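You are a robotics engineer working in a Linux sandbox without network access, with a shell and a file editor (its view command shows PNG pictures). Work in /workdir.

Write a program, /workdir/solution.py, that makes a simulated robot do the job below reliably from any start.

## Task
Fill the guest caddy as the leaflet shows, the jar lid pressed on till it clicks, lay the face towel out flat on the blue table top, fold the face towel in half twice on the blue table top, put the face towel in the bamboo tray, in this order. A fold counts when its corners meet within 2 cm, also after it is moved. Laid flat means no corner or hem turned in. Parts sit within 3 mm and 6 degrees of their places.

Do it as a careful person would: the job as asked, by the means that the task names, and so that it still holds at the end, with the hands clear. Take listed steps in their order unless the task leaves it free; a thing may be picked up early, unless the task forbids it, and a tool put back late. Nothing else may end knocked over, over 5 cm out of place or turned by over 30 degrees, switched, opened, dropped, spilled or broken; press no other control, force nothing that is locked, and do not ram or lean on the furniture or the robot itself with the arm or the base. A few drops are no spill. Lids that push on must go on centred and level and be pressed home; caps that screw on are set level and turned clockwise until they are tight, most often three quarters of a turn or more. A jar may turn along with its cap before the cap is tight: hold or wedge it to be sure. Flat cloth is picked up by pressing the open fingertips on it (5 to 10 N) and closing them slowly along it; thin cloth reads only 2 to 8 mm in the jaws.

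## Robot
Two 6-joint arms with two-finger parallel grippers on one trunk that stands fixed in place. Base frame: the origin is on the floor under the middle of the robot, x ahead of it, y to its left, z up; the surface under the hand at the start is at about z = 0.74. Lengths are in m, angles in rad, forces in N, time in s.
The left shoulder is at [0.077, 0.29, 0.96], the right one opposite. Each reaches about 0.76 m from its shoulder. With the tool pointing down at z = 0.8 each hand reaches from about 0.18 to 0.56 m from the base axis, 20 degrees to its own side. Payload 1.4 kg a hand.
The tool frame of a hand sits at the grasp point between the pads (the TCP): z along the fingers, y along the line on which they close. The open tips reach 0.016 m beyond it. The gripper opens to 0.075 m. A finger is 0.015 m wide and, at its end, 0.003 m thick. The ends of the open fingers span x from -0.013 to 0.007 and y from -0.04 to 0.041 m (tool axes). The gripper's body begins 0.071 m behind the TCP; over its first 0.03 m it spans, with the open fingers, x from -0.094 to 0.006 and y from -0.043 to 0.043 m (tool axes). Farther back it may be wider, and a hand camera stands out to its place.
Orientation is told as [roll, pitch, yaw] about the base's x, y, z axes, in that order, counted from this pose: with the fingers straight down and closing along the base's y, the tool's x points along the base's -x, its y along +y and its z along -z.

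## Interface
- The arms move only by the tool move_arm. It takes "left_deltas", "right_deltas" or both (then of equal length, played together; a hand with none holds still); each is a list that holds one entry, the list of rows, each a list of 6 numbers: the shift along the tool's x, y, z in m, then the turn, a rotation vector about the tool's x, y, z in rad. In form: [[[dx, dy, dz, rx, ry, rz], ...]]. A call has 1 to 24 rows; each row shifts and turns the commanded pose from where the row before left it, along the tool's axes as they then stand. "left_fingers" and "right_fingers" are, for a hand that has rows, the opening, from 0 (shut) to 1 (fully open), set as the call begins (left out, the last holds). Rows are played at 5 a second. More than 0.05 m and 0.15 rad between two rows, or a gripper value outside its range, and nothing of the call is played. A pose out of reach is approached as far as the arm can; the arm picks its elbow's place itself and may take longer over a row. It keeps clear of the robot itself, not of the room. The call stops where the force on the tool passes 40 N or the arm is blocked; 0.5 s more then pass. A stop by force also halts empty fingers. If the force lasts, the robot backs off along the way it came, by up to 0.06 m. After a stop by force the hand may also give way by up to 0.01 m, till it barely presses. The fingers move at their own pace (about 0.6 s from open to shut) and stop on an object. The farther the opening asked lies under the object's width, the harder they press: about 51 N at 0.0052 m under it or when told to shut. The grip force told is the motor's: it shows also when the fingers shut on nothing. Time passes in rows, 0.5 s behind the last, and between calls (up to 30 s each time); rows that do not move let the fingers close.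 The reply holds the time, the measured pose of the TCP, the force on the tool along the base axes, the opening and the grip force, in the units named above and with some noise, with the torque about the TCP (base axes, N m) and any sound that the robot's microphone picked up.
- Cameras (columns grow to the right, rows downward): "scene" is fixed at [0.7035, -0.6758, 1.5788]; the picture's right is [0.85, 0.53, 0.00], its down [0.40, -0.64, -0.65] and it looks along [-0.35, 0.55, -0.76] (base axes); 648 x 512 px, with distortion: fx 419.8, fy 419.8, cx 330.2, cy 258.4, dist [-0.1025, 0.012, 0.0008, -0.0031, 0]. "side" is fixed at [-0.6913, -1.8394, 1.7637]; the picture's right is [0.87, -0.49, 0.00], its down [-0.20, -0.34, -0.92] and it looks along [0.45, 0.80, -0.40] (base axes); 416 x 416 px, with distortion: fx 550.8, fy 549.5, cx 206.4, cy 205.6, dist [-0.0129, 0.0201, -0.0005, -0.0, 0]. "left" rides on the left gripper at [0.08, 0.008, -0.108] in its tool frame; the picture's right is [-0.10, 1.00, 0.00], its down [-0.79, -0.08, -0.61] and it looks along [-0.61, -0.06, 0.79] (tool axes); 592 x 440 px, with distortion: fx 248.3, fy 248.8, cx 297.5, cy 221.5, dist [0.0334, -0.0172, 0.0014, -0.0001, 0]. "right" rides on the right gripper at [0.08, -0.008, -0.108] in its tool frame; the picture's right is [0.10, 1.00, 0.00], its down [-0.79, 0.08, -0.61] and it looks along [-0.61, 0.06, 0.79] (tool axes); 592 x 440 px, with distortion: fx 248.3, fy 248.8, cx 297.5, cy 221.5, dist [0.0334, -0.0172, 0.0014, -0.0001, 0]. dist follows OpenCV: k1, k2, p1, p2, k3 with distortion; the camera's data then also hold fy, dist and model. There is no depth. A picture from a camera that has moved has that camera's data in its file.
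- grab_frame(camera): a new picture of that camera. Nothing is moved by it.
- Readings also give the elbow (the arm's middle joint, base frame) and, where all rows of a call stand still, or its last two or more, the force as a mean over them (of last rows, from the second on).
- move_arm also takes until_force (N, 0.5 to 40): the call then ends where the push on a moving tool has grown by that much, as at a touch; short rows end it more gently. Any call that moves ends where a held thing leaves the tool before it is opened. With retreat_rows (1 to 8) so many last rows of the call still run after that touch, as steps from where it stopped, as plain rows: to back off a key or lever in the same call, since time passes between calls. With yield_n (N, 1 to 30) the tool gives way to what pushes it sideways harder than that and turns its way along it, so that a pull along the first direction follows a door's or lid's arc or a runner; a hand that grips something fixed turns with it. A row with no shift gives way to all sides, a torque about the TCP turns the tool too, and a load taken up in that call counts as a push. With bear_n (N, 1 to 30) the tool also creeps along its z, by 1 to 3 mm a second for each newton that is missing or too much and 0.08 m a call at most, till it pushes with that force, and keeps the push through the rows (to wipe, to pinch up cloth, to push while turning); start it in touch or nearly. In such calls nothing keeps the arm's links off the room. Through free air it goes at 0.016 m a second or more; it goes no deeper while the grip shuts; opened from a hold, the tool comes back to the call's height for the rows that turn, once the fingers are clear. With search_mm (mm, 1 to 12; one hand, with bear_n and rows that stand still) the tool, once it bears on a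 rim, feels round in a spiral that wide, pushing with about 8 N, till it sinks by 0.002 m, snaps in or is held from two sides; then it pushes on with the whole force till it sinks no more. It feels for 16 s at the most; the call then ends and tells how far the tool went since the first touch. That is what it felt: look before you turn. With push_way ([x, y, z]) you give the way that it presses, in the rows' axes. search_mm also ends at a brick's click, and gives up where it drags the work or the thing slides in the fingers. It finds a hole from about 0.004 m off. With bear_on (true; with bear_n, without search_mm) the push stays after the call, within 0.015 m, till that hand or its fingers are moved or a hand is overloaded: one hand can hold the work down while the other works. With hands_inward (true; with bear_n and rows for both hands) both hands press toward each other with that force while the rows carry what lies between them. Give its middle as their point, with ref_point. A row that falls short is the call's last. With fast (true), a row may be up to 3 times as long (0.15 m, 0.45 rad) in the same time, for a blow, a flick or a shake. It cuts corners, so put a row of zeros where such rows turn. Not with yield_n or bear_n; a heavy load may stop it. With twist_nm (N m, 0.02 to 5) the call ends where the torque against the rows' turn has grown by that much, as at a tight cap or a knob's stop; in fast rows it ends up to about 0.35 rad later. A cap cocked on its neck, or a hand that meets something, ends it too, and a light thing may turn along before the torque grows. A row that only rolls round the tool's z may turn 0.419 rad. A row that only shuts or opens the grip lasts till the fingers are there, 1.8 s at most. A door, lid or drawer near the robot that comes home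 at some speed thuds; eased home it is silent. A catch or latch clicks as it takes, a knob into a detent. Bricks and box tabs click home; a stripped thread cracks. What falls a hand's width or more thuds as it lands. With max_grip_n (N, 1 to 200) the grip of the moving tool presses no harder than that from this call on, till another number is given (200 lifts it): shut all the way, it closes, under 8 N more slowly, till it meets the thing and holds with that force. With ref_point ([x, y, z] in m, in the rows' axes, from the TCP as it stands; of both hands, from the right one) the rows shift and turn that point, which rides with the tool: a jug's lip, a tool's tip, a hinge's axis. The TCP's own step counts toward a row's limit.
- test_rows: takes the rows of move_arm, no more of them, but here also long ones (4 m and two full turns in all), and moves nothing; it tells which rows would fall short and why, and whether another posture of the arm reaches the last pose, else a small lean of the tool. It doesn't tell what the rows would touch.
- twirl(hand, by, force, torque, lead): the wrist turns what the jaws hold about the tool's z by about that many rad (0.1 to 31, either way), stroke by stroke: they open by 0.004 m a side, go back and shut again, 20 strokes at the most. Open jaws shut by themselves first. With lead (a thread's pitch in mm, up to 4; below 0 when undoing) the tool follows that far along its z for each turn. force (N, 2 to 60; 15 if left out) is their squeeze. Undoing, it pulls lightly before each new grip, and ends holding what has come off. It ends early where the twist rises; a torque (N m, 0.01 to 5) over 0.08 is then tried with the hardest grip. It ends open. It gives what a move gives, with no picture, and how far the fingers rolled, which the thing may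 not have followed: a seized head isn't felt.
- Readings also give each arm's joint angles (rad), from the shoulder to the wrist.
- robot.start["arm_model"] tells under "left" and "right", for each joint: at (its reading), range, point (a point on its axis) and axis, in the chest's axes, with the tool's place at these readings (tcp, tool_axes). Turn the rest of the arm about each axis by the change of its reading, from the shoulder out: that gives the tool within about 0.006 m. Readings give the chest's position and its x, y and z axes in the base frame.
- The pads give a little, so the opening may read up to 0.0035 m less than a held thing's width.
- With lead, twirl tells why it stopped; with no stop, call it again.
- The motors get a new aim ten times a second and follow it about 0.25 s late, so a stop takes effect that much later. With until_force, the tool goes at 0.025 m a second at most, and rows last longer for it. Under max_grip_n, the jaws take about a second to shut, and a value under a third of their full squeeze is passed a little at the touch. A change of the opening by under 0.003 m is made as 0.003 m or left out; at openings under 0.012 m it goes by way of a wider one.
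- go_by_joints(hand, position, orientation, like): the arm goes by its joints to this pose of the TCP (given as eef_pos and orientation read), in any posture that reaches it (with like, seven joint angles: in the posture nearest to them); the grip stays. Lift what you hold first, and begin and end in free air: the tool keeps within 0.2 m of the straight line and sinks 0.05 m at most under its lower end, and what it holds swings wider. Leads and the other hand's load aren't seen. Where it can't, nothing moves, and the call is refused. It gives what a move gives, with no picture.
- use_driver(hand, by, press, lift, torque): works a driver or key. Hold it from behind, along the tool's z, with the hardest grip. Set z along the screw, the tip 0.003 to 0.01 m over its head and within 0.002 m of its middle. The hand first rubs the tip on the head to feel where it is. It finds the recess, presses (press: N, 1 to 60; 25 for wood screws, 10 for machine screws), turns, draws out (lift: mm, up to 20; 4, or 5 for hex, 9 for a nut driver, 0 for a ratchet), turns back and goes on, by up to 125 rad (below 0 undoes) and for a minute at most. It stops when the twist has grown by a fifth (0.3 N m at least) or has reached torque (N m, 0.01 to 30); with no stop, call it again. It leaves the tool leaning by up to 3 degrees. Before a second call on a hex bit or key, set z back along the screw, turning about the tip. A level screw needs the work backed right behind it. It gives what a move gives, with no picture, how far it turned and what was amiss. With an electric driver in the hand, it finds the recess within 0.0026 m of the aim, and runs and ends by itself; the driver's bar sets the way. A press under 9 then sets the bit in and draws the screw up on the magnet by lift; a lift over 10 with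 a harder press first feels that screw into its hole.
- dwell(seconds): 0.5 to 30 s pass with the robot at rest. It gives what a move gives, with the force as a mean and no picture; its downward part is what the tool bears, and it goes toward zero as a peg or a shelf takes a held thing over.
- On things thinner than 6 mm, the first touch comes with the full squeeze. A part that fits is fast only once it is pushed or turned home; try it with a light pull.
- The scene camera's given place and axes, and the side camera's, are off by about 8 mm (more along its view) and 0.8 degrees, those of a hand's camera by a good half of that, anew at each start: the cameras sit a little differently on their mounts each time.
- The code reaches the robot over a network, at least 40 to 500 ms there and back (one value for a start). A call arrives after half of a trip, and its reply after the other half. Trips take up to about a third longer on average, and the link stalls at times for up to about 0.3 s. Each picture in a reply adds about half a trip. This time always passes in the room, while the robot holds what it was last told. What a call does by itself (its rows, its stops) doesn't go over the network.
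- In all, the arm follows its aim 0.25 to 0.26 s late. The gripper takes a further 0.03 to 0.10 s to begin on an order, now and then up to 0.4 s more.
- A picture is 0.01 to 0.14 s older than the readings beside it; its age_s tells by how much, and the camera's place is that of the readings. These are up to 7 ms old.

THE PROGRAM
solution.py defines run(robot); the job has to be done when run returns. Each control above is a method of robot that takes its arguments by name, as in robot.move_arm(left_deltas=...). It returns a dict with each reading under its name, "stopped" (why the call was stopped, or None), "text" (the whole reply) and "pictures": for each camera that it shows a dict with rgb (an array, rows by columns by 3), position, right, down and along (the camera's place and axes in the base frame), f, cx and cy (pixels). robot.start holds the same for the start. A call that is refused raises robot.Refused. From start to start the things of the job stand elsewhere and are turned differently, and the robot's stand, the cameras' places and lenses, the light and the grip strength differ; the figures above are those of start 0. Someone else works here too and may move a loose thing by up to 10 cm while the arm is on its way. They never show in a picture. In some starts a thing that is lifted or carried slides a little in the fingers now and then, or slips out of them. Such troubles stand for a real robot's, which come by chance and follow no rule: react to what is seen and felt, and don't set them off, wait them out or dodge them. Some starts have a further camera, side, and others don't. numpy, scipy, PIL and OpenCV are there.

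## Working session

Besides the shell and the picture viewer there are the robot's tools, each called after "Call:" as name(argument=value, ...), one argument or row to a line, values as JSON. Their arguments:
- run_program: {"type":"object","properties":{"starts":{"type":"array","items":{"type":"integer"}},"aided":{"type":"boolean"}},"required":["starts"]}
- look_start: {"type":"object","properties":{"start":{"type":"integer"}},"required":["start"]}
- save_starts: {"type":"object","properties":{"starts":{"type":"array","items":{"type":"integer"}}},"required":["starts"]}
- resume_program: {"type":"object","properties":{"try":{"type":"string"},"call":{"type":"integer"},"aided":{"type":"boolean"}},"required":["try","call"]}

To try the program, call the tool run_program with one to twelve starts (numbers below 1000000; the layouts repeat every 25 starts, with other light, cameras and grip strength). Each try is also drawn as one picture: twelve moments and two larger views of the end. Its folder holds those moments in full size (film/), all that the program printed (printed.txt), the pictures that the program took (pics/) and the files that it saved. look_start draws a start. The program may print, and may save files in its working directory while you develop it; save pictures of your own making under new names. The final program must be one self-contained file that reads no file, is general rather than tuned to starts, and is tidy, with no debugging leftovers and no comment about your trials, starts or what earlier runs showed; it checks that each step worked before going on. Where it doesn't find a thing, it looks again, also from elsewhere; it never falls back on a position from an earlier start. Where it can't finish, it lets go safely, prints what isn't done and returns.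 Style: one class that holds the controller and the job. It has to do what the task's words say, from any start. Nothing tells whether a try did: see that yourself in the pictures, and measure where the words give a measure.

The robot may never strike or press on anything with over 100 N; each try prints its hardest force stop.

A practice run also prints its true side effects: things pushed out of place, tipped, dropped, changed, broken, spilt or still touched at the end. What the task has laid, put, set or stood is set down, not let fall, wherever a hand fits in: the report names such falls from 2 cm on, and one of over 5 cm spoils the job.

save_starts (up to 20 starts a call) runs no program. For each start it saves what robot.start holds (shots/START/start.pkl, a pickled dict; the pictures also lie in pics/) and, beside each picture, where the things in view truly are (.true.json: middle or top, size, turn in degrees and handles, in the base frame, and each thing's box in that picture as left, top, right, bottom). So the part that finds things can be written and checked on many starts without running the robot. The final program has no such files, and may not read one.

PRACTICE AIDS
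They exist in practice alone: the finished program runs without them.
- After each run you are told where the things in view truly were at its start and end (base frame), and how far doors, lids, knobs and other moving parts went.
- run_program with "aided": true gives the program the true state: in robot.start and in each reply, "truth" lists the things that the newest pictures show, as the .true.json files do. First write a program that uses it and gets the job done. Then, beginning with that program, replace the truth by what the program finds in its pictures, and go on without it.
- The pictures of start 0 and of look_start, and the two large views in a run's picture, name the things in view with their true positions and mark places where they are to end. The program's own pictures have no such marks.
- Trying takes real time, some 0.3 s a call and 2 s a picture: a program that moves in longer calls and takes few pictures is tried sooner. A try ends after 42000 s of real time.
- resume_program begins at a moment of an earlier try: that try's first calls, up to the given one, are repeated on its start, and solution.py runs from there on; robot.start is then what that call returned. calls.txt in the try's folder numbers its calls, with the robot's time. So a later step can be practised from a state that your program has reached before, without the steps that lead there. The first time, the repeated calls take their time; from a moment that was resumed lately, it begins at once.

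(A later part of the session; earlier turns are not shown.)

```bash
cd /workdir; cat src/65_parts.py src/90_job.py
```

```text
    # ------------------------------------------------------------------------ planning holds

    def seat(self, name):
        """The pose in which a part belongs."""
        caddy, (along, height) = self.things["caddy"], SEATS[name]
        return Record(p=caddy.p + caddy.axes @ [0.0, along, height], axes=caddy.axes)

    def obstacles(self, name, thing, but=()):
        """What the hand has to keep off as it holds a part at a place, cloth included."""
        near = self.cloth[norm(self.cloth - thing.p[:2]) < 0.06]
        bed = HOLDS[name].bed if thing.p[2] > TABLE and not lies(name, thing) else ()
        return self.solids(name, *but, *bed) + [
            solid(at(xy, TABLE), np.eye(3), (0.006, 0.006, 0.025), 0.006) for xy in near]

    def hold_pose(self, name, thing, grip, yaw, pitch):
        axes, height = tool_axes(yaw, pitch), HOLDS[name].height
        if grip.rights:
            return thing.p + (height + 0.008) * thing.axes[:, 2] - 0.01 * axes[:, 2], axes
        height += 0.01 * max(0.0, np.sin(pitch)) + 0.003 * (name == "soap" and thing.p[2] > TABLE)
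        return thing.p + height * thing.axes[:, 2] + grip.aside * axes[:, 1] - axes @ PAD, axes

    def sightline(self, pose, point, solids):
        """The gap beside the left camera's line of sight to a point."""
        line = np.linspace(pose[0] + pose[1] @ self.cameras["left"][0], point, 15)
        return min(gaps(line, solids).min(), gaps(line, [STAND]).min() - 0.015)

    def best_hold(self, name, thing, grip, pitch, taking=False, but=()):
        """How much room the left hand has at best round a part, and its yaw for that."""
        facing, rise = self.bearing("left", thing.p), HOLDS[name].rise
        yaws = facing + np.arange(-2.0, 2.01, 0.2)
        if SHAPES[name].period:
            yaws = yaw_of(thing.axes) + grip.turn + np.array([0.0, np.pi])
        if lies(name, thing):
            yaws = yaw_of(thing.axes) + np.array([grip.turn])
        best, solids = (-1.0, 0.0), self.obstacles(name, thing, but)
        opening = grip.opening if taking else grip.width + 0.01
        for yaw in sorted(wrap(yaws - facing) + facing, key=lambda y: abs(y - facing / 2)):
            bias = 0.001 * abs(yaw - facing / 2)
            pose = self.hold_pose(name, thing, grip, yaw, pitch)
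            room = min(0.01, gaps(HAND_BODY @ pose[1].T + pose[0], [TOP])[0] - 0.003)
            if taking:
                top = thing.p + SHAPES[name].size[2] * thing.axes[:, 2]
                room = min(room, self.sightline(raised(pose, rise), top, solids))
            if room > max(0.0, best[0] + bias):
                best = max(best, (min(room, self.room("left", pose, opening, rise, solids)) - bias, yaw))
        return best

    def plan_hold(self, name, goal, least=0.001, but=()):
        """The grip, and the hand's yaw and pitch at the part and at the goal; None where they
        leave less than the least room.  A part that leans is turned up about the jaws' line."""
        plans, thing, hold = [], self.things[name], HOLDS[name]
        for i, grip in enumerate(hold.righting if lies(name, thing) else hold.grips):
            for pitch in PITCHES:
                take, yaw = self.best_hold(name, thing, grip, pitch, True, but)
                ahead, _, up = thing.axes[:, 2] @ yawed(yaw)
                put_pitch = pitch + np.arctan2(ahead, up) - tilt_of(goal.axes) * np.cos(grip.turn)
                put, put_yaw = self.best_hold(name, goal, grip, put_pitch) if take > least else (0, 0)
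                if put > least:
                    pose = self.hold_pose(name, goal, grip, put_yaw, put_pitch)
                    stretch = max(0.0, 1.1 - reach(self.true_arm("left"), *pose)[0][2])
                    value = min(take, put) + 0.2 * (take + put) - 0.01 * stretch \
                        - 0.006 * max(abs(pitch), abs(put_pitch)) - 0.004 * bool(i)
                    plans.append(Record(grip=grip, yaw=yaw, pitch=pitch, put_yaw=put_yaw,
                                        put_pitch=put_pitch, value=value))
            if any(plan.value > 0.006 for plan in plans):
                break
        return max(plans, key=lambda plan: plan.value, default=None)

    def free_places(self, name):
        """Places on the table where a part may wait, the freest first."""
        caddy, solids = self.things["caddy"], self.solids(*[name] * lies(name, self.things[name]))

        def freedom(xy):
            return min(0.09, gaps(at(xy, TABLE + 0.01)[None], solids).min(),
                       *norm(self.cloth - xy)) - 0.1 * norm(xy - self.things[name].p[:2])

        places = np.array(list(product(np.arange(max(self.near_edge() + 0.07, 0.28), 0.52, 0.03),
                                       caddy.p[1] + np.arange(-0.3, 0.2, 0.03))))
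        return [Record(p=at(xy, TABLE), axes=caddy.axes)
                for xy in sorted(places, key=freedom, reverse=True)[:12]]

    # ------------------------------------------------------------------------ handling parts

    def approach(self, name, goal):
        """Brings the open hand over a part, till a picture from there shows it where it should be.
        Gives the plan for its hold."""
        for _ in range(4):
            if name not in self.things:
                self.find([name])
            plan, before = self.plan_hold(name, goal), self.things[name]
            if plan is None:
                raise Trouble(f"no room to take the {name}")
            pose = self.hold_pose(name, before, plan.grip, plan.yaw, plan.pitch)
            self.travel({"left": raised(pose, HOLDS[name].rise)}, plan.grip.opening)
            view = self.look("left")
            if not self.fit_part(view, name, 0.6):
                if not self.see_part([view], name, before.p):
                    del self.things[name]
                    continue
                self.fit_part(view, name)
            thing = self.things[name]
            if lies(name, thing) != lies(name, before):
                break
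            turn = wrap(yaw_of(thing.axes) - yaw_of(before.axes), np.pi)
            turn *= bool(SHAPES[name].period or lies(name, thing))
            if (norm(thing.p - before.p) < 0.008
                    and max(abs(turn), norm(thing.axes[:, 2] - before.axes[:, 2])) < 0.2):
                plan.yaw += turn
                return plan
        raise Trouble(f"the {name} is not as it seemed")

    def pick(self, name, goal):
        """Takes a part up in a hold that also suits its goal."""
        hand, hold, plan = "left", HOLDS[name], self.approach(name, goal)
        pose = self.hold_pose(name, self.things[name], plan.grip, plan.yaw, plan.pitch)
        stop = self.go(hand, raised(pose, hold.rise - 0.005), raised(pose, 0.001), step=0.015)
        self.settle(hand, pose, 0.002)
        aimed_at, view = self.things[name], self.look(hand)
        seen = self.fit_part(view, name) or self.see_part([view], name, aimed_at.p)
        if stop or not seen or norm(self.things[name].p - aimed_at.p) > 0.012:
            raise Trouble(stop or f"the {name} is not between the fingers")
        (p, axes), thing = self.pose(hand), self.things[name]
        self.grip({hand: 0.0}, max_grip_n=hold.force)
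        # The jaws square the part to themselves and draw it to their middle.
        held = axes.T @ yawed(wrap(yaw_of(axes) - plan.grip.turn - yaw_of(thing.axes), np.pi)) @ thing.axes
        held = rot(np.cross(held[:, 2], unit(held[:, 2] * [1, 0, 1]))) @ held
        middle = (thing.p + hold.height * thing.axes[:, 2] - p) @ axes * [1, 0, 1]
        self.held[name] = Record(hand=hand, plan=plan, axes=held,
                                 p=middle - [0.0, plan.grip.aside, 0.0] - hold.height * held[:, 2])
        lift = 0.016 + hold.depth * (thing.p[2] > TABLE)
        stop = self.has(name) and self.go(hand, raised(pose, lift), step=0.008)
        if stop or not self.has(name):
            raise Trouble(stop or f"missed the {name}")

    def has(self, name):
        """Whether the jaws stand as wide as the part that they are meant to hold."""
        width = self.held[name].plan.grip.width
        return abs(self.reading["left_opening"] - width + 0.001) < min(0.005, 0.55 * width)

    def see_held(self, view, name):
        """Finds where the part sits in the fingers, in which it may have slid or swung."""
        held, turn = self.held[name], np.kron(np.eye(2), view.tool)
        p, axes = view.tcp + view.tool @ held.p, view.tool @ held.axes
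        hidden, rocks = self.covered(view, *SEATS), 0.01 + abs(held.plan.grip.aside)
        firm, slid = (
            fit_closely(view, name, p, axes, turn @ np.diag(spread) ** 2 @ turn.T, hidden, shifts)
            for spread, shifts in (([rocks, 0.015, 0.02, 0.002, 0.0007, 0.003], (0.0, 0.004, -0.004)),
                                   ([rocks, 0.1, 0.02, 0.006, 0.0007, 0.006], (0.0, 0.007, -0.007, 0.014))))
        clearly = slid.share > firm.share + 0.08 + 6 * norm(slid.p - firm.p)
        fit = slid if clearly and slid.count > firm.count else firm
        if fit.share < 0.4 or not self.has(name):
            raise Trouble(f"the {name} is not where it was in the fingers")
        held.p, held.axes = (fit.p - view.tcp) @ view.tool, view.tool.T @ fit.axes

    def carry_pose(self, name, goal):
        """The pose of the hand that has the held part at the goal."""
        held = self.held[name]
        axes = goal.axes @ held.axes.T
        turn = wrap(held.plan.put_yaw - yaw_of(axes))
        if SHAPES[name].period:
            turn = np.pi * round(turn / np.pi)
        axes = yawed(turn) @ axes
        return goal.p - axes @ held.p, axes

    def release(self, name):
        """Opens the left hand's fingers a little and lifts them clear."""
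        opening = np.clip(self.reading["left_opening"] + 0.011, 0.018, OPENING)
        self.grip({"left": opening})
        if self.reading["left_opening"] < opening - 0.005:
            raise Trouble(f"the fingers have no room to let go of the {name}")
        del self.held[name]
        pose, rise = self.pose("left"), HOLDS[name].rise
        self.go("left", raised(pose, rise - 0.02), self.lifted("left", pose, pose[0][2] + rise), step=0.015)

    def set_down(self, name, place):
        """Stands the held part on the table."""
        self.travel({"left": raised(self.carry_pose(name, place), 0.02)})
        with suppress(Trouble):
            self.see_held(self.look("left"), name)
        if self.go("left", self.carry_pose(name, place), step=0.006, press=4.0, rest=1):
            raise Trouble(f"could not set the {name} down")
        self.go("left", self.pose("left"))
        self.things[name] = place
        self.release(name)

    def set_aside(self, name, least, lying=False):
        """Stands or lays a part at a free place, if there is that much room; tells if it did.
        It is laid across the arm's reach, as which the hand can stand it up best."""
        for place, way in product(self.free_places(name)[::2], (1.75, -1.75)[:1 + lying]):
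            if lying:
                place = posed(name, (*place.p[:2], self.bearing("left", place.p) + way), TABLE, np.pi / 2)
            if self.plan_hold(name, place, least):
                self.pick(name, place)
                self.set_down(name, place)
                return True
        return False

    def make_room(self, name, least):
        """Sets aside a part that keeps the hand from this one, or else this one itself; tells
        if it did."""
        loose = [other for other in SEATS if other in self.things and other not in self.seated]
        loose.sort(key=lambda other: norm(self.things[other].p - self.things[name].p))
        goal = self.free_places(name)[0] if lies(name, self.things[name]) else self.seat(name)
        hindering = [other for other in loose[1:4] if self.plan_hold(name, goal, least, [other])]
        for other in hindering + loose[:3]:
            if self.shifted.count(other) < 2 and self.set_aside(other, least):
                self.shifted.append(other)
                return True
        return False

    def stand_up(self, name):
        """Has a good look at a part that seems to have fallen over, and stands it up again; or
        else makes that easier."""
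        self.travel({"left": self.vantage("left", self.things[name].p + circle(0.08, 0.0))}, OPENING)
        view = self.look("left")
        if not (self.see_part([view], name, self.things[name].p) and self.fit_part(view, name)):
            del self.things[name]
        elif lies(name, self.things[name]) and not (
                self.set_aside(name, 0.002) or self.set_aside(name, 0.001, lying=True)
                or self.make_room(name, 0.001)):
            raise Trouble(f"no room to stand the {name} up")

    def lay_soap_flat(self):
        """Tips the soap over where a fall has left it standing on an edge; tells if it did."""
        hand, place = "left", self.things["soap"].p
        self.travel({hand: self.vantage(hand, place + circle(0.06, 0.0))}, OPENING)
        view, seeds = self.look(hand), [(*place[:2], yaw) for yaw in np.arange(0.0, np.pi, np.pi / 8)]
        found = {looks: locate(view, looks, seeds, self.covered(view, "soap"), place[2])
                 for looks in ("soap", "soap on side", "soap on end")}
        looks = max(found, key=lambda looks: (found[looks].score if found[looks] else -1.0)
                    + 0.05 * (looks == "soap"))
        if looks == "soap" or found[looks].score < 0.6:
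            return False
        thing, solids, pushes = found[looks], self.solids("soap"), []
        top = thing.p + (SHAPES[looks].size[2] - 0.008) * UP
        for way, turn, pitch in product(np.outer([1, -1], thing.axes[:, 1]), (0.0, np.pi), PITCHES):
            poses = [tip_at(top + far * way, tool_axes(yaw_of(thing.axes) + turn, pitch))
                     for far in (-0.028, 0.018)]
            room = min(self.room(hand, pose, 0.0, 0.03, solids) for pose in poses)
            landing = gaps(np.array([thing.p + 0.035 * way + 0.01 * UP]), solids).min()
            pushes.append((min(room, 0.015) + 0.3 * min(landing, 0.04) - 0.005 * abs(pitch), room, poses))
        _, room, (first, last) = max(pushes, key=lambda push: push[0])
        if room < 0.003:
            raise Trouble("no room to lay the soap flat")
        self.travel({hand: raised(first, 0.03)}, 0.0)
        del self.things["soap"]
        self.go(hand, first, last, raised(last, 0.04), step=0.006)
        return True

    def insert(self, name):
        """Lines the held part up just over its seat and lowers it; anew where it does not go home."""
        hand, depth = "left", HOLDS[name].depth
        for nudge in NUDGES:
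            just_seen = False
            for _ in range(3):
                goal = raised(self.carry_pose(name, self.seat(name)), depth + 0.016)
                self.travel({hand: goal})
                view = self.look(hand)
                self.see_held(view, name)
                if not just_seen and "caddy" not in view.landmarks:
                    around = self.things["caddy"].p + circle(0.13, 0.0)
                    self.travel({hand: self.vantage(hand, around)})
                    just_seen = "caddy" in self.look(hand).landmarks
                elif norm(self.carry_pose(name, self.seat(name))[0] - goal[0]) < depth + 0.024:
                    break
            else:
                raise Trouble("the caddy does not stay in sight")
            for over in (0.009, 0.004):
                p, axes = self.carry_pose(name, self.seat(name))
                pose = p + at(axes[:2, :2] @ nudge, 0.0), axes
                self.go(hand, raised(pose, depth + over), step=0.005, rest=1)
                if over > 0.005:
                    self.see_held(self.look(hand), name)
            self.settle(hand, raised(pose, depth + over), 0.001, 5)
            if self.goes_home(name, pose):
                return self.release(name)
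            self.go(hand, raised(pose, depth + 0.012), step=0.008)
        raise Trouble(f"the {name} does not go into its seat")

    def goes_home(self, name, pose):
        """Lowers the part; the lid has to click and the others to sink in.  The soap has no walls
        to guide it, so it is lined up just clear of the dish's floor."""
        hand, self.heard = "left", []
        if name == "soap":
            pose = raised(pose, 0.003)
            self.go(hand, pose, step=0.004, rest=1)
            self.settle(hand, pose, 0.001, 8)
            return norm((self.pose(hand)[0] - pose[0]) * [1, 1, 0.5]) < 0.0014
        self.go(hand, pose, step=0.005, press=3.0, rest=1)
        sunk = self.pose(hand)[0][2] < pose[0][2] + (0.004 if name == "lid" else 0.0028)
        for force in (12.0, 18.0, 24.0, 30.0):
            if name == "lid" and sunk and "snap" not in "".join(self.heard):
                self.go(hand, self.pose(hand), press=force, rest=1)
        self.go(hand, self.pose(hand))
        clicked = "snap" in "".join(self.heard)
        if name == "lid" and sunk and not clicked:
            raise Trouble("the lid does not click")
        return sunk or clicked

    def check_seated(self, name):
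        """Looks at the part that was just let go; from farther off too, where it does not show."""
        for again in (False, True):
            self.things[name] = self.seat(name)
            if again:
                self.travel({"left": self.vantage("left", self.seat(name).p + circle(0.06, 0.0))})
            view = self.look("left")
            self.things[name] = self.seat(name)
            if self.fit_part(view, name):
                break
        else:
            del self.things[name]
            raise Trouble(f"the {name} is not in its seat")
        thing, seat = self.things[name], self.seat(name)
        askew = norm(thing.p - seat.p) > (0.0025 if name == "soap" else 0.006)
        if SHAPES[name].period:
            askew |= abs(wrap(yaw_of(thing.axes) - yaw_of(seat.axes), np.pi)) > 0.08
            askew |= tilt_of(self.fit_standing(view, name, 0.1, 0.004).axes) > 0.11
        askew |= tilt_of(thing.axes) > 0.1
        if askew:
            raise Trouble(f"the {name} is not right in its seat")
        self.seated.append(name)

    def free_hand(self):
        """After a mishap: sets down what the left hand still has, and lifts the hand clear."""
        for name in list(self.held):
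            self.grip({"left": 0.0}, max_grip_n=HOLDS[name].force)
            plan = self.held[name].plan
            for place in self.free_places(name) * self.has(name):
                room, plan.put_yaw = self.best_hold(name, place, plan.grip, plan.put_pitch)
                if room > 0.003:
                    self.go("left", raised(self.pose("left"), HOLDS[name].depth + 0.006), step=0.008)
                    return self.set_down(name, place)
            del self.things[name]
            self.release(name)
        if self.pose("left")[0][2] < 0.85:
            self.go("left", self.lifted("left", self.pose("left"), 0.86), step=0.015)

    def seat_part(self, name):
        self.shifted = []
        for attempt in range(12):
            try:
                self.free_hand()
                if name not in self.things:
                    self.find([name])
                least = ROOMY if attempt < 2 else 0.001
                if lies(name, self.things[name]):
                    self.stand_up(name)
                elif name == "soap" and attempt and self.lay_soap_flat():
                    continue
                elif self.plan_hold(name, self.seat(name), least) or not self.make_room(name, least):
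                    self.pick(name, self.seat(name))
                    self.insert(name)
                    return self.check_seated(name)
            except Trouble as trouble:
                self.had_mishap = True
                print("Caddy:", trouble)
        raise Trouble(f"the {name} is not in its seat")

    # ------------------------------------------------------------------------ the job

    def look_around(self):
        with suppress(Trouble):
            self.find([*LANDMARK, *SEATS], HANDS)
        if any(name not in self.things for name in LANDMARK):
            raise Trouble("cannot find the caddy and the tray")
        self.park("right")

    def do_job(self):
        steps = [("find the things", self.look_around)]
        steps += [(f"put the {name} in its place", partial(self.seat_part, name)) for name in SEATS]
        steps += [("fold the towel and put it in the tray", self.do_towel)]
        try:
            while steps:
                steps[0][1]()
                del steps[0]
        except (Trouble, self.robot.Refused) as trouble:
            print(f"Giving up: {trouble}.  Not done:", "; ".join(words for words, _ in steps))
        else:
            print("The job is done.")
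        with suppress(Trouble, self.robot.Refused):
            if self.held:
                self.free_hand()
            self.park(*HANDS)


def run(robot):
    GuestCaddyJob(robot).do_job()
```

```bash
cd /workdir; cat src/00_head.py src/20_shapes.py; cat src/60_find.py
```

```text
"""Fills the guest caddy, then lays the face towel flat, folds it twice and puts it in the tray.

All poses are in the base frame.  The arms' readings and the cameras' mounts are a few degrees
off, so one Kalman filter learns their errors from the outlines of the caddy and the tray; each
grasp and each insertion is then aimed from a picture taken just before it.
"""
from collections import namedtuple
from contextlib import suppress
from functools import partial
from itertools import permutations, product
from types import SimpleNamespace as Record

import cv2
import numpy as np
from scipy.ndimage import gaussian_filter, gaussian_filter1d, map_coordinates, maximum_filter1d
from scipy.spatial.distance import cdist
from scipy.spatial.transform import Rotation

TABLE = 0.74
UP = np.array([0.0, 0.0, 1.0])
OPENING = 0.075
HANDS = ("left", "right")
SIDE = {"left": 1.0, "right": -1.0}
OTHER = {"left": "right", "right": "left"}
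SLIPPED = "left the tool"   # what the robot says when it stops because the fingers lost a thing


class Trouble(Exception):
    """A step that cannot be done as things stand."""


# ---------------------------------------------------------------------------- the things

# Colours as log(red / green) and log(blue / green), counted from the table's, with their spread.
COLOURS = {
    "table": (0.0, 0.0, 0.075, 0.075), "white": (0.125, -0.16, 0.09, 0.11),
    "wood": (0.3, -0.53, 0.17, 0.24), "towel": (0.32, -1.15, 0.25, 0.33),
    "pink": (0.45, -0.04, 0.19, 0.16), "purple": (0.35, 0.32, 0.21, 0.28),
    "teal": (-0.65, -0.07, 0.42, 0.18), "dark teal": (-1.05, -0.04, 0.35, 0.25),
    "green": (-0.28, -0.54, 0.22, 0.27),
}


def shape(colours, bodies, size, lines=(), period=None):
    """A thing as convex bodies (their corners), with edges that are bright on their left side.

    size is half its length along x and y, and its height; period is the least turn that
    leaves it looking the same, or None for a round thing.
    """
    edges = [resampled(line, 0.004) for line in lines] or [(np.empty((0, 3)), np.empty((0, 3)))]
    return Record(colours=colours, bodies=[np.vstack(body) for body in bodies], period=period,
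                  size=np.array(size), sunk=-1.0, edges=np.vstack([e[0] for e in edges]),
                  ways=np.vstack([e[1] for e in edges]))


# Where each part belongs: along the caddy's y, and the height of its foot over the table.
SEATS = {"dish": (-0.0315, 0.008), "soap": (-0.0315, 0.024), "jar": (0.0335, 0.008),
         "lid": (0.0335, 0.0545), "bottle": (-0.0945, 0.008), "mug": (0.0935, 0.008)}
RECESSES = {"dish": (0.0367, 0.0267, 0.0005), "jar": (0.0226,) * 3, "bottle": (0.0167,) * 3,
            "mug": (0.0247,) * 3}
SHAPES = {
    "caddy": shape(["wood"], [[ring(0.048, 0.13, 0.0, z, 4) for z in (0.0, 0.022)]],
                   (0.048, 0.13, 0.022), period=2 * np.pi,
                   lines=[ring(0.048, 0.13, 0.0, 0.022, 4)]
                   + [ring(*size, 0.0205)[::-1] + [0, SEATS[part][0], 0]
                      for part, size in RECESSES.items()]),
    "tray": shape(["wood"], [[ring(0.105, 0.105, 0.011, z) for z in (0.0, 0.022)]],
                  (0.105, 0.105, 0.022), period=np.pi / 2,
                  lines=[ring(0.105, 0.105, 0.011, 0.022), ring(0.1, 0.1, 0.007, 0.022)[::-1]]),
    "dish": shape(["white"], [[ring(0.0359, 0.0259, 0.003, z, 16) for z in (0.001, 0.0253)]],
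                  (0.036, 0.026, 0.026), period=np.pi),
    "soap": shape(["pink"], [[ring(0.0279 - d, 0.0184 - d, 0.0065 - d, z, 16) for d, z in
                              ((0.003, 0.0), (0.0, 0.004), (0.0, 0.018), (0.003, 0.022))]],
                  (0.028, 0.0185, 0.022), period=np.pi),
    "soap on side": shape(["pink"], [[ring(0.027, 0.0105, 0.003, z, 16) for z in (0.001, 0.036)]],
                          (0.028, 0.011, 0.037), period=np.pi),
    "soap on end": shape(["pink"], [[ring(0.018, 0.0105, 0.003, z, 16) for z in (0.001, 0.055)]],
                         (0.0185, 0.011, 0.056), period=np.pi),
    "jar": shape(["white"], [[circle(0.0218, 0.001), circle(0.0218, 0.043)],
                             [circle(0.0194, 0.043), circle(0.0194, 0.0535)]],
                 (0.022, 0.022, 0.054)),
    "lid": shape(["purple"], [[circle(0.0227, 0.0), circle(0.0227, 0.013), circle(0.0212, 0.0145)]],
                 (0.023, 0.023, 0.015)),
    "bottle": shape(["green", "white"],
                    [[circle(0.0152, 0.0), circle(0.0158, 0.02), circle(0.0158, 0.066),
                      circle(0.01, 0.072)], [circle(0.0098, 0.07), circle(0.0098, 0.0885)]],
                    (0.016, 0.016, 0.089)),
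    "mug": shape(["teal", "dark teal"], [[circle(0.0239, 0.0), circle(0.0268, 0.085)]],
                 (0.027, 0.027, 0.085)),
}


def hold(name, height, depth, grips, bed=("caddy",), force=25.0):
    """How a part is held: the height of the fingers' lowest corner over its foot, how deep it
    goes into its seat, and what the fingers may come near to there.  Each grip is a width, a turn
    of the hand from the part's x, and how far the fingers are beside the part's middle."""
    grips = [Record(width=width, turn=turn, aside=aside, opening=min(width + 0.024, OPENING),
                    rights=False) for width, turn, aside in grips]
    righting = [Record(width=grips[0].width, turn=turn, aside=0.0, opening=grips[0].width + 0.017,
                       rights=True) for turn in (np.pi, 0.0)]
    return Record(height=height, depth=depth, bed=bed, force=force, grips=grips, righting=righting,
                  rise=SHAPES[name].size[2] - height + 0.03)


HOLDS = {"dish": hold("dish", 0.017, 0.014, [(0.052, 0.0, 0.0)] + [
             (0.004, turn, side * aside) for turn, aside in ((0.0, 0.024), (np.pi / 2, 0.034))
             for side in (1, -1)], force=35.0),
         "soap": hold("soap", 0.011, 0.01, [(0.037, 0.0, 0.0), (0.056, np.pi / 2, 0.0)],
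                      ("caddy", "dish")),
         "jar": hold("jar", 0.028, 0.014, [(0.044, 0.0, 0.0)]),
         "lid": hold("lid", 0.004, 0.008, [(0.046, 0.0, 0.0)], ("jar",), 45.0),
         "bottle": hold("bottle", 0.042, 0.014, [(0.032, 0.0, 0.0)]),
         "mug": hold("mug", 0.064, 0.014, [(0.053, 0.0, 0.0)])}
# What still shows of a part that has sunk into its seat.
SHAPES.update({"sunken " + name: Record(**{**vars(SHAPES[name]), "sunk": part.depth, "bodies": [
    np.maximum(body, [-1.0, -1.0, part.depth]) for body in SHAPES[name].bodies]})
    for name, part in HOLDS.items() if name != "lid"})
TOPPLES = ("jar", "bottle", "mug")
# How these may lie after a fall, on the table, on the caddy or in a recess: level and tilt.
FALLEN = [(TABLE, np.pi / 2), (TABLE + 0.022, np.pi / 2), (TABLE + 0.012, 1.1), (TABLE + 0.012, 0.55)]
ROOMY = 0.004   # a gap beside the hand that its errors seldom use up
# Where a part is tried in turn, beside where its seat seems to be, in the hand's x and y.
NUDGES = 0.0015 * np.array([(0, 0), (0, 0), (1, 0), (-1, 0), (0, 1), (0, -1)])

# The open finger on the side of +y as its camera sees it: up the back, over the tip, down the pad.
FINGER_LINE = np.array([
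    [0.006, 0.0523, -0.0289], [0.006, 0.0478, -0.0189], [0.006, 0.0444, -0.0089],
    [0.006, 0.0428, 0.0011], [0.007, 0.0401, 0.0111], [0.0072, 0.0375, 0.0111],
    [-0.007, 0.0375, 0.0111], [-0.0146, 0.0375, 0.0031], [-0.0275, 0.0376, -0.0149]])


def posed(name, pose, z, tilt=0.0):
    """A thing that rests on the level z, with its middle over the pose's x and y."""
    (radius, _, length), axes = SHAPES[name].size, tilted(pose[2], tilt)
    foot = at(pose, z + (radius - 0.0007) * np.sin(tilt)) - at(axes[:, 2], 0.0) * length / 2
    return Record(p=foot, axes=axes)


def lies(name, thing):
    return name in TOPPLES and tilt_of(thing.axes) > 0.25


def as_fitted(name, fit):
    """A thing at the pose of a fit; the x of a round one goes the way that it leans."""
    round_axes = tilted(heading(fit.axes[:, 2]), tilt_of(fit.axes))
    return Record(p=fit.p, axes=fit.axes if SHAPES[name].period else round_axes)


def on_table(x, y):
    return 0.12 < x < 0.85 and -0.8 < y < 0.7

    # ------------------------------------------------------------------------ finding things

    def survey(self, hands, shift=0.0):
        """Pictures from the hands' lookouts, or from beside them."""
        views = []
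        for lookouts in zip(*(LOOKOUTS[hand] for hand in hands)):
            self.travel({hand: self.lifted(hand, (at([x + 0.4 * shift, y - SIDE[hand] * shift], 0.99),
                                                  tool_axes(yaw + 4 * shift, pitch)), 0.0)
                         for hand, (x, y, yaw, pitch) in zip(hands, lookouts)},
                        None if self.held else OPENING)
            views += [self.look(hand) for hand in hands]
        for view in views:
            self.place_camera(view)
        return views

    def see_room(self, views):
        """Finds the table's front edge and the leaflet."""
        table, _ = plan_map(views, [colour_mask(view, ["table"]) for view in views], TABLE)
        white, _ = plan_map(views, [colour_mask(view, ["white"]) for view in views], TABLE)
        beyond, _ = plan_map(views, [view.light < -0.45 for view in views], TABLE)
        ahead = PLAN[..., 0] - self.things["caddy"].p[0]
        front = straight_edge(beyond * (ahead < -0.1), table)
        leaflet = straight_edge(table * (ahead > 0.0), white)
        if front is not None:
            self.table_front = front[:, 0].max()
        if leaflet is not None:
            self.leaflet = leaflet_solid(leaflet, table)

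    def level(self, name, xy, tilt=0.0):
        """The height of what a part at this place rests on."""
        seat, caddy = self.seat(name), solid_of("caddy", self.things["caddy"])
        if (not tilt and norm(xy[:2] - seat.p[:2]) < 0.007
                and set(HOLDS[name].bed) <= {"caddy", *self.seated}):
            return seat.p[2]
        return TABLE + 2 * caddy.half[2] * (gaps(at(xy, TABLE + 0.01)[None], [caddy])[0] < 0)

    def appearance(self, view, name, z):
        """The shape that a part shows as it stands at a level, and the mask of what hides it."""
        if z != self.seat(name).p[2]:
            return name, self.covered(view, name)
        return "sunken " * (name != "lid") + name, self.covered(view, name, *HOLDS[name].bed)

    def see_part(self, views, name, near=None):
        """Finds a part, anywhere or near a place; tells if it did.  After a mishap it may lie on
        its side."""
        def allowed(x, y):
            point = np.array([[x, y, TABLE + 0.01]])
            return (self.near_edge() < x < self.things["caddy"].p[0] + 0.2 and -0.3 < y < 0.68
                    and gaps(point, self.solids(*SHAPES)).min() > 0.0
                    and (near is None or norm(point[0, :2] - near[:2]) < 0.16))

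        def seeds(view, z, tilt):
            if z == seat.p[2]:
                return [(*seat.p[:2], yaw_of(seat.axes))]
            return [seed for seed in blob_seeds(view, name, self.covered(view, name), allowed, z, tilt)
                    if z == TABLE or self.level(name, np.array(seed)) > TABLE]

        def best_near(view, poses, z, tilt):
            looks, hidden = self.appearance(view, name, z)
            return locate(view, looks, poses, hidden, z, tilt)

        best, seat = Record(score=0.55), self.seat(name)
        stances = [(z, 0.0) for z in (TABLE, TABLE + SHAPES["caddy"].size[2], seat.p[2])]
        for z, tilt in stances + FALLEN * (self.had_mishap and name in TOPPLES):
            found = []
            for view in views:
                thing = best_near(view, seeds(view, z, tilt), z, tilt)
                if (thing and thing.score > 0.4 and all(norm(thing.p - other.p) > 0.01 for other in found)
                        and (0.0 < tilt < 1.5 or self.level(name, thing.seed, tilt) == z)):
                    found.append(thing)
            for thing in found:
                again = [best_near(view, [thing.seed], z, tilt) for view in views]
                scores = [a.score if norm(a.p - thing.p) < 0.02 else 0.0 for a in again if a]
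                thing.score = np.mean(sorted(scores)[-2:]) - 0.03 * bool(tilt)
                if thing.score > best.score:
                    best = self.things[name] = thing
        return best.score > 0.55

    def fit_standing(self, view, name, tilt=0.004, height=0.0007):
        """The fit of a part whose tilt and height are so uncertain."""
        thing, turn = self.things[name], 0.1 if SHAPES[name].period else 1e-4
        spread = np.diag([tilt, tilt, turn, 0.004, 0.004, height]) ** 2
        looks, hidden = self.appearance(view, name, thing.p[2])
        return fit_closely(view, looks, thing.p, thing.axes, spread, hidden)

    def fit_part(self, view, name, least=0.4):
        """Sharpens a part's place by its outline in a near view; tells if it fits.  After a mishap
        it may ride on an edge."""
        thing = self.things[name]
        if lies(name, thing):
            return self.fit_fallen(view, name, least)
        fit = self.fit_standing(view, name)
        if fit.share < 0.6 and self.had_mishap:
            leaning = self.fit_standing(view, name, 0.2, 0.004)
            if leaning.share > 0.7 and tilt_of(leaning.axes) > 0.1:
                self.things[name] = as_fitted(name, leaning)
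                return True
        if fit.share > least:
            self.things[name] = Record(p=at(fit.p, thing.p[2]), axes=yawed(fit.twist[2]) @ thing.axes)
        return fit.share > least

    def fit_fallen(self, view, name, least):
        """Like fit_part; it also finds how far the part leans, and which end is its top."""
        thing, length = self.things[name], SHAPES[name].size[2]
        flat = thing.p[2] < TABLE + SHAPES[name].size[0] + 0.006 and tilt_of(thing.axes) > 1.47
        if flat:
            thing = posed(name, (*(thing.p + length / 2 * thing.axes[:, 2])[:2], yaw_of(thing.axes)),
                          TABLE, np.pi / 2)
        tilt, height = (0.02, 0.001) if flat else (0.15, 0.004)
        spread = np.diag([tilt, tilt, 0.15, 0.005, 0.005, height]) ** 2
        starts = [(thing.p, thing.axes), (thing.p + length * thing.axes[:, 2], thing.axes * [-1, 1, -1])]
        fit = max((fit_closely(view, name, *start, spread, self.covered(view, name))
                   for start in starts[:1 + (tilt_of(thing.axes) > 1.3)]), key=lambda fit: fit.count)
        if fit.share > least:
            self.things[name] = as_fitted(name, fit)
        return fit.share > least

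    def find(self, names, hands=("left",)):
        """Looks for things from ever new places till all are found, and for other lost parts."""
        for shift in (0.0, 0.05, -0.05):
            views = self.survey(hands, shift)
            yellow, _ = plan_map(views, [colour_mask(view, ["towel"]) for view in views], CLOTH)
            self.cloth = PLAN[::10, ::10][yellow[::10, ::10] > 0.35]
            if "caddy" in self.things:
                if self.leaflet is None or self.table_front is None:
                    self.see_room(views)
                for name in SEATS:
                    if name not in self.things:
                        self.see_part(views, name)
            if all(name in self.things for name in names):
                return
        raise Trouble("cannot find the " + ", ".join(n for n in names if n not in self.things))
```

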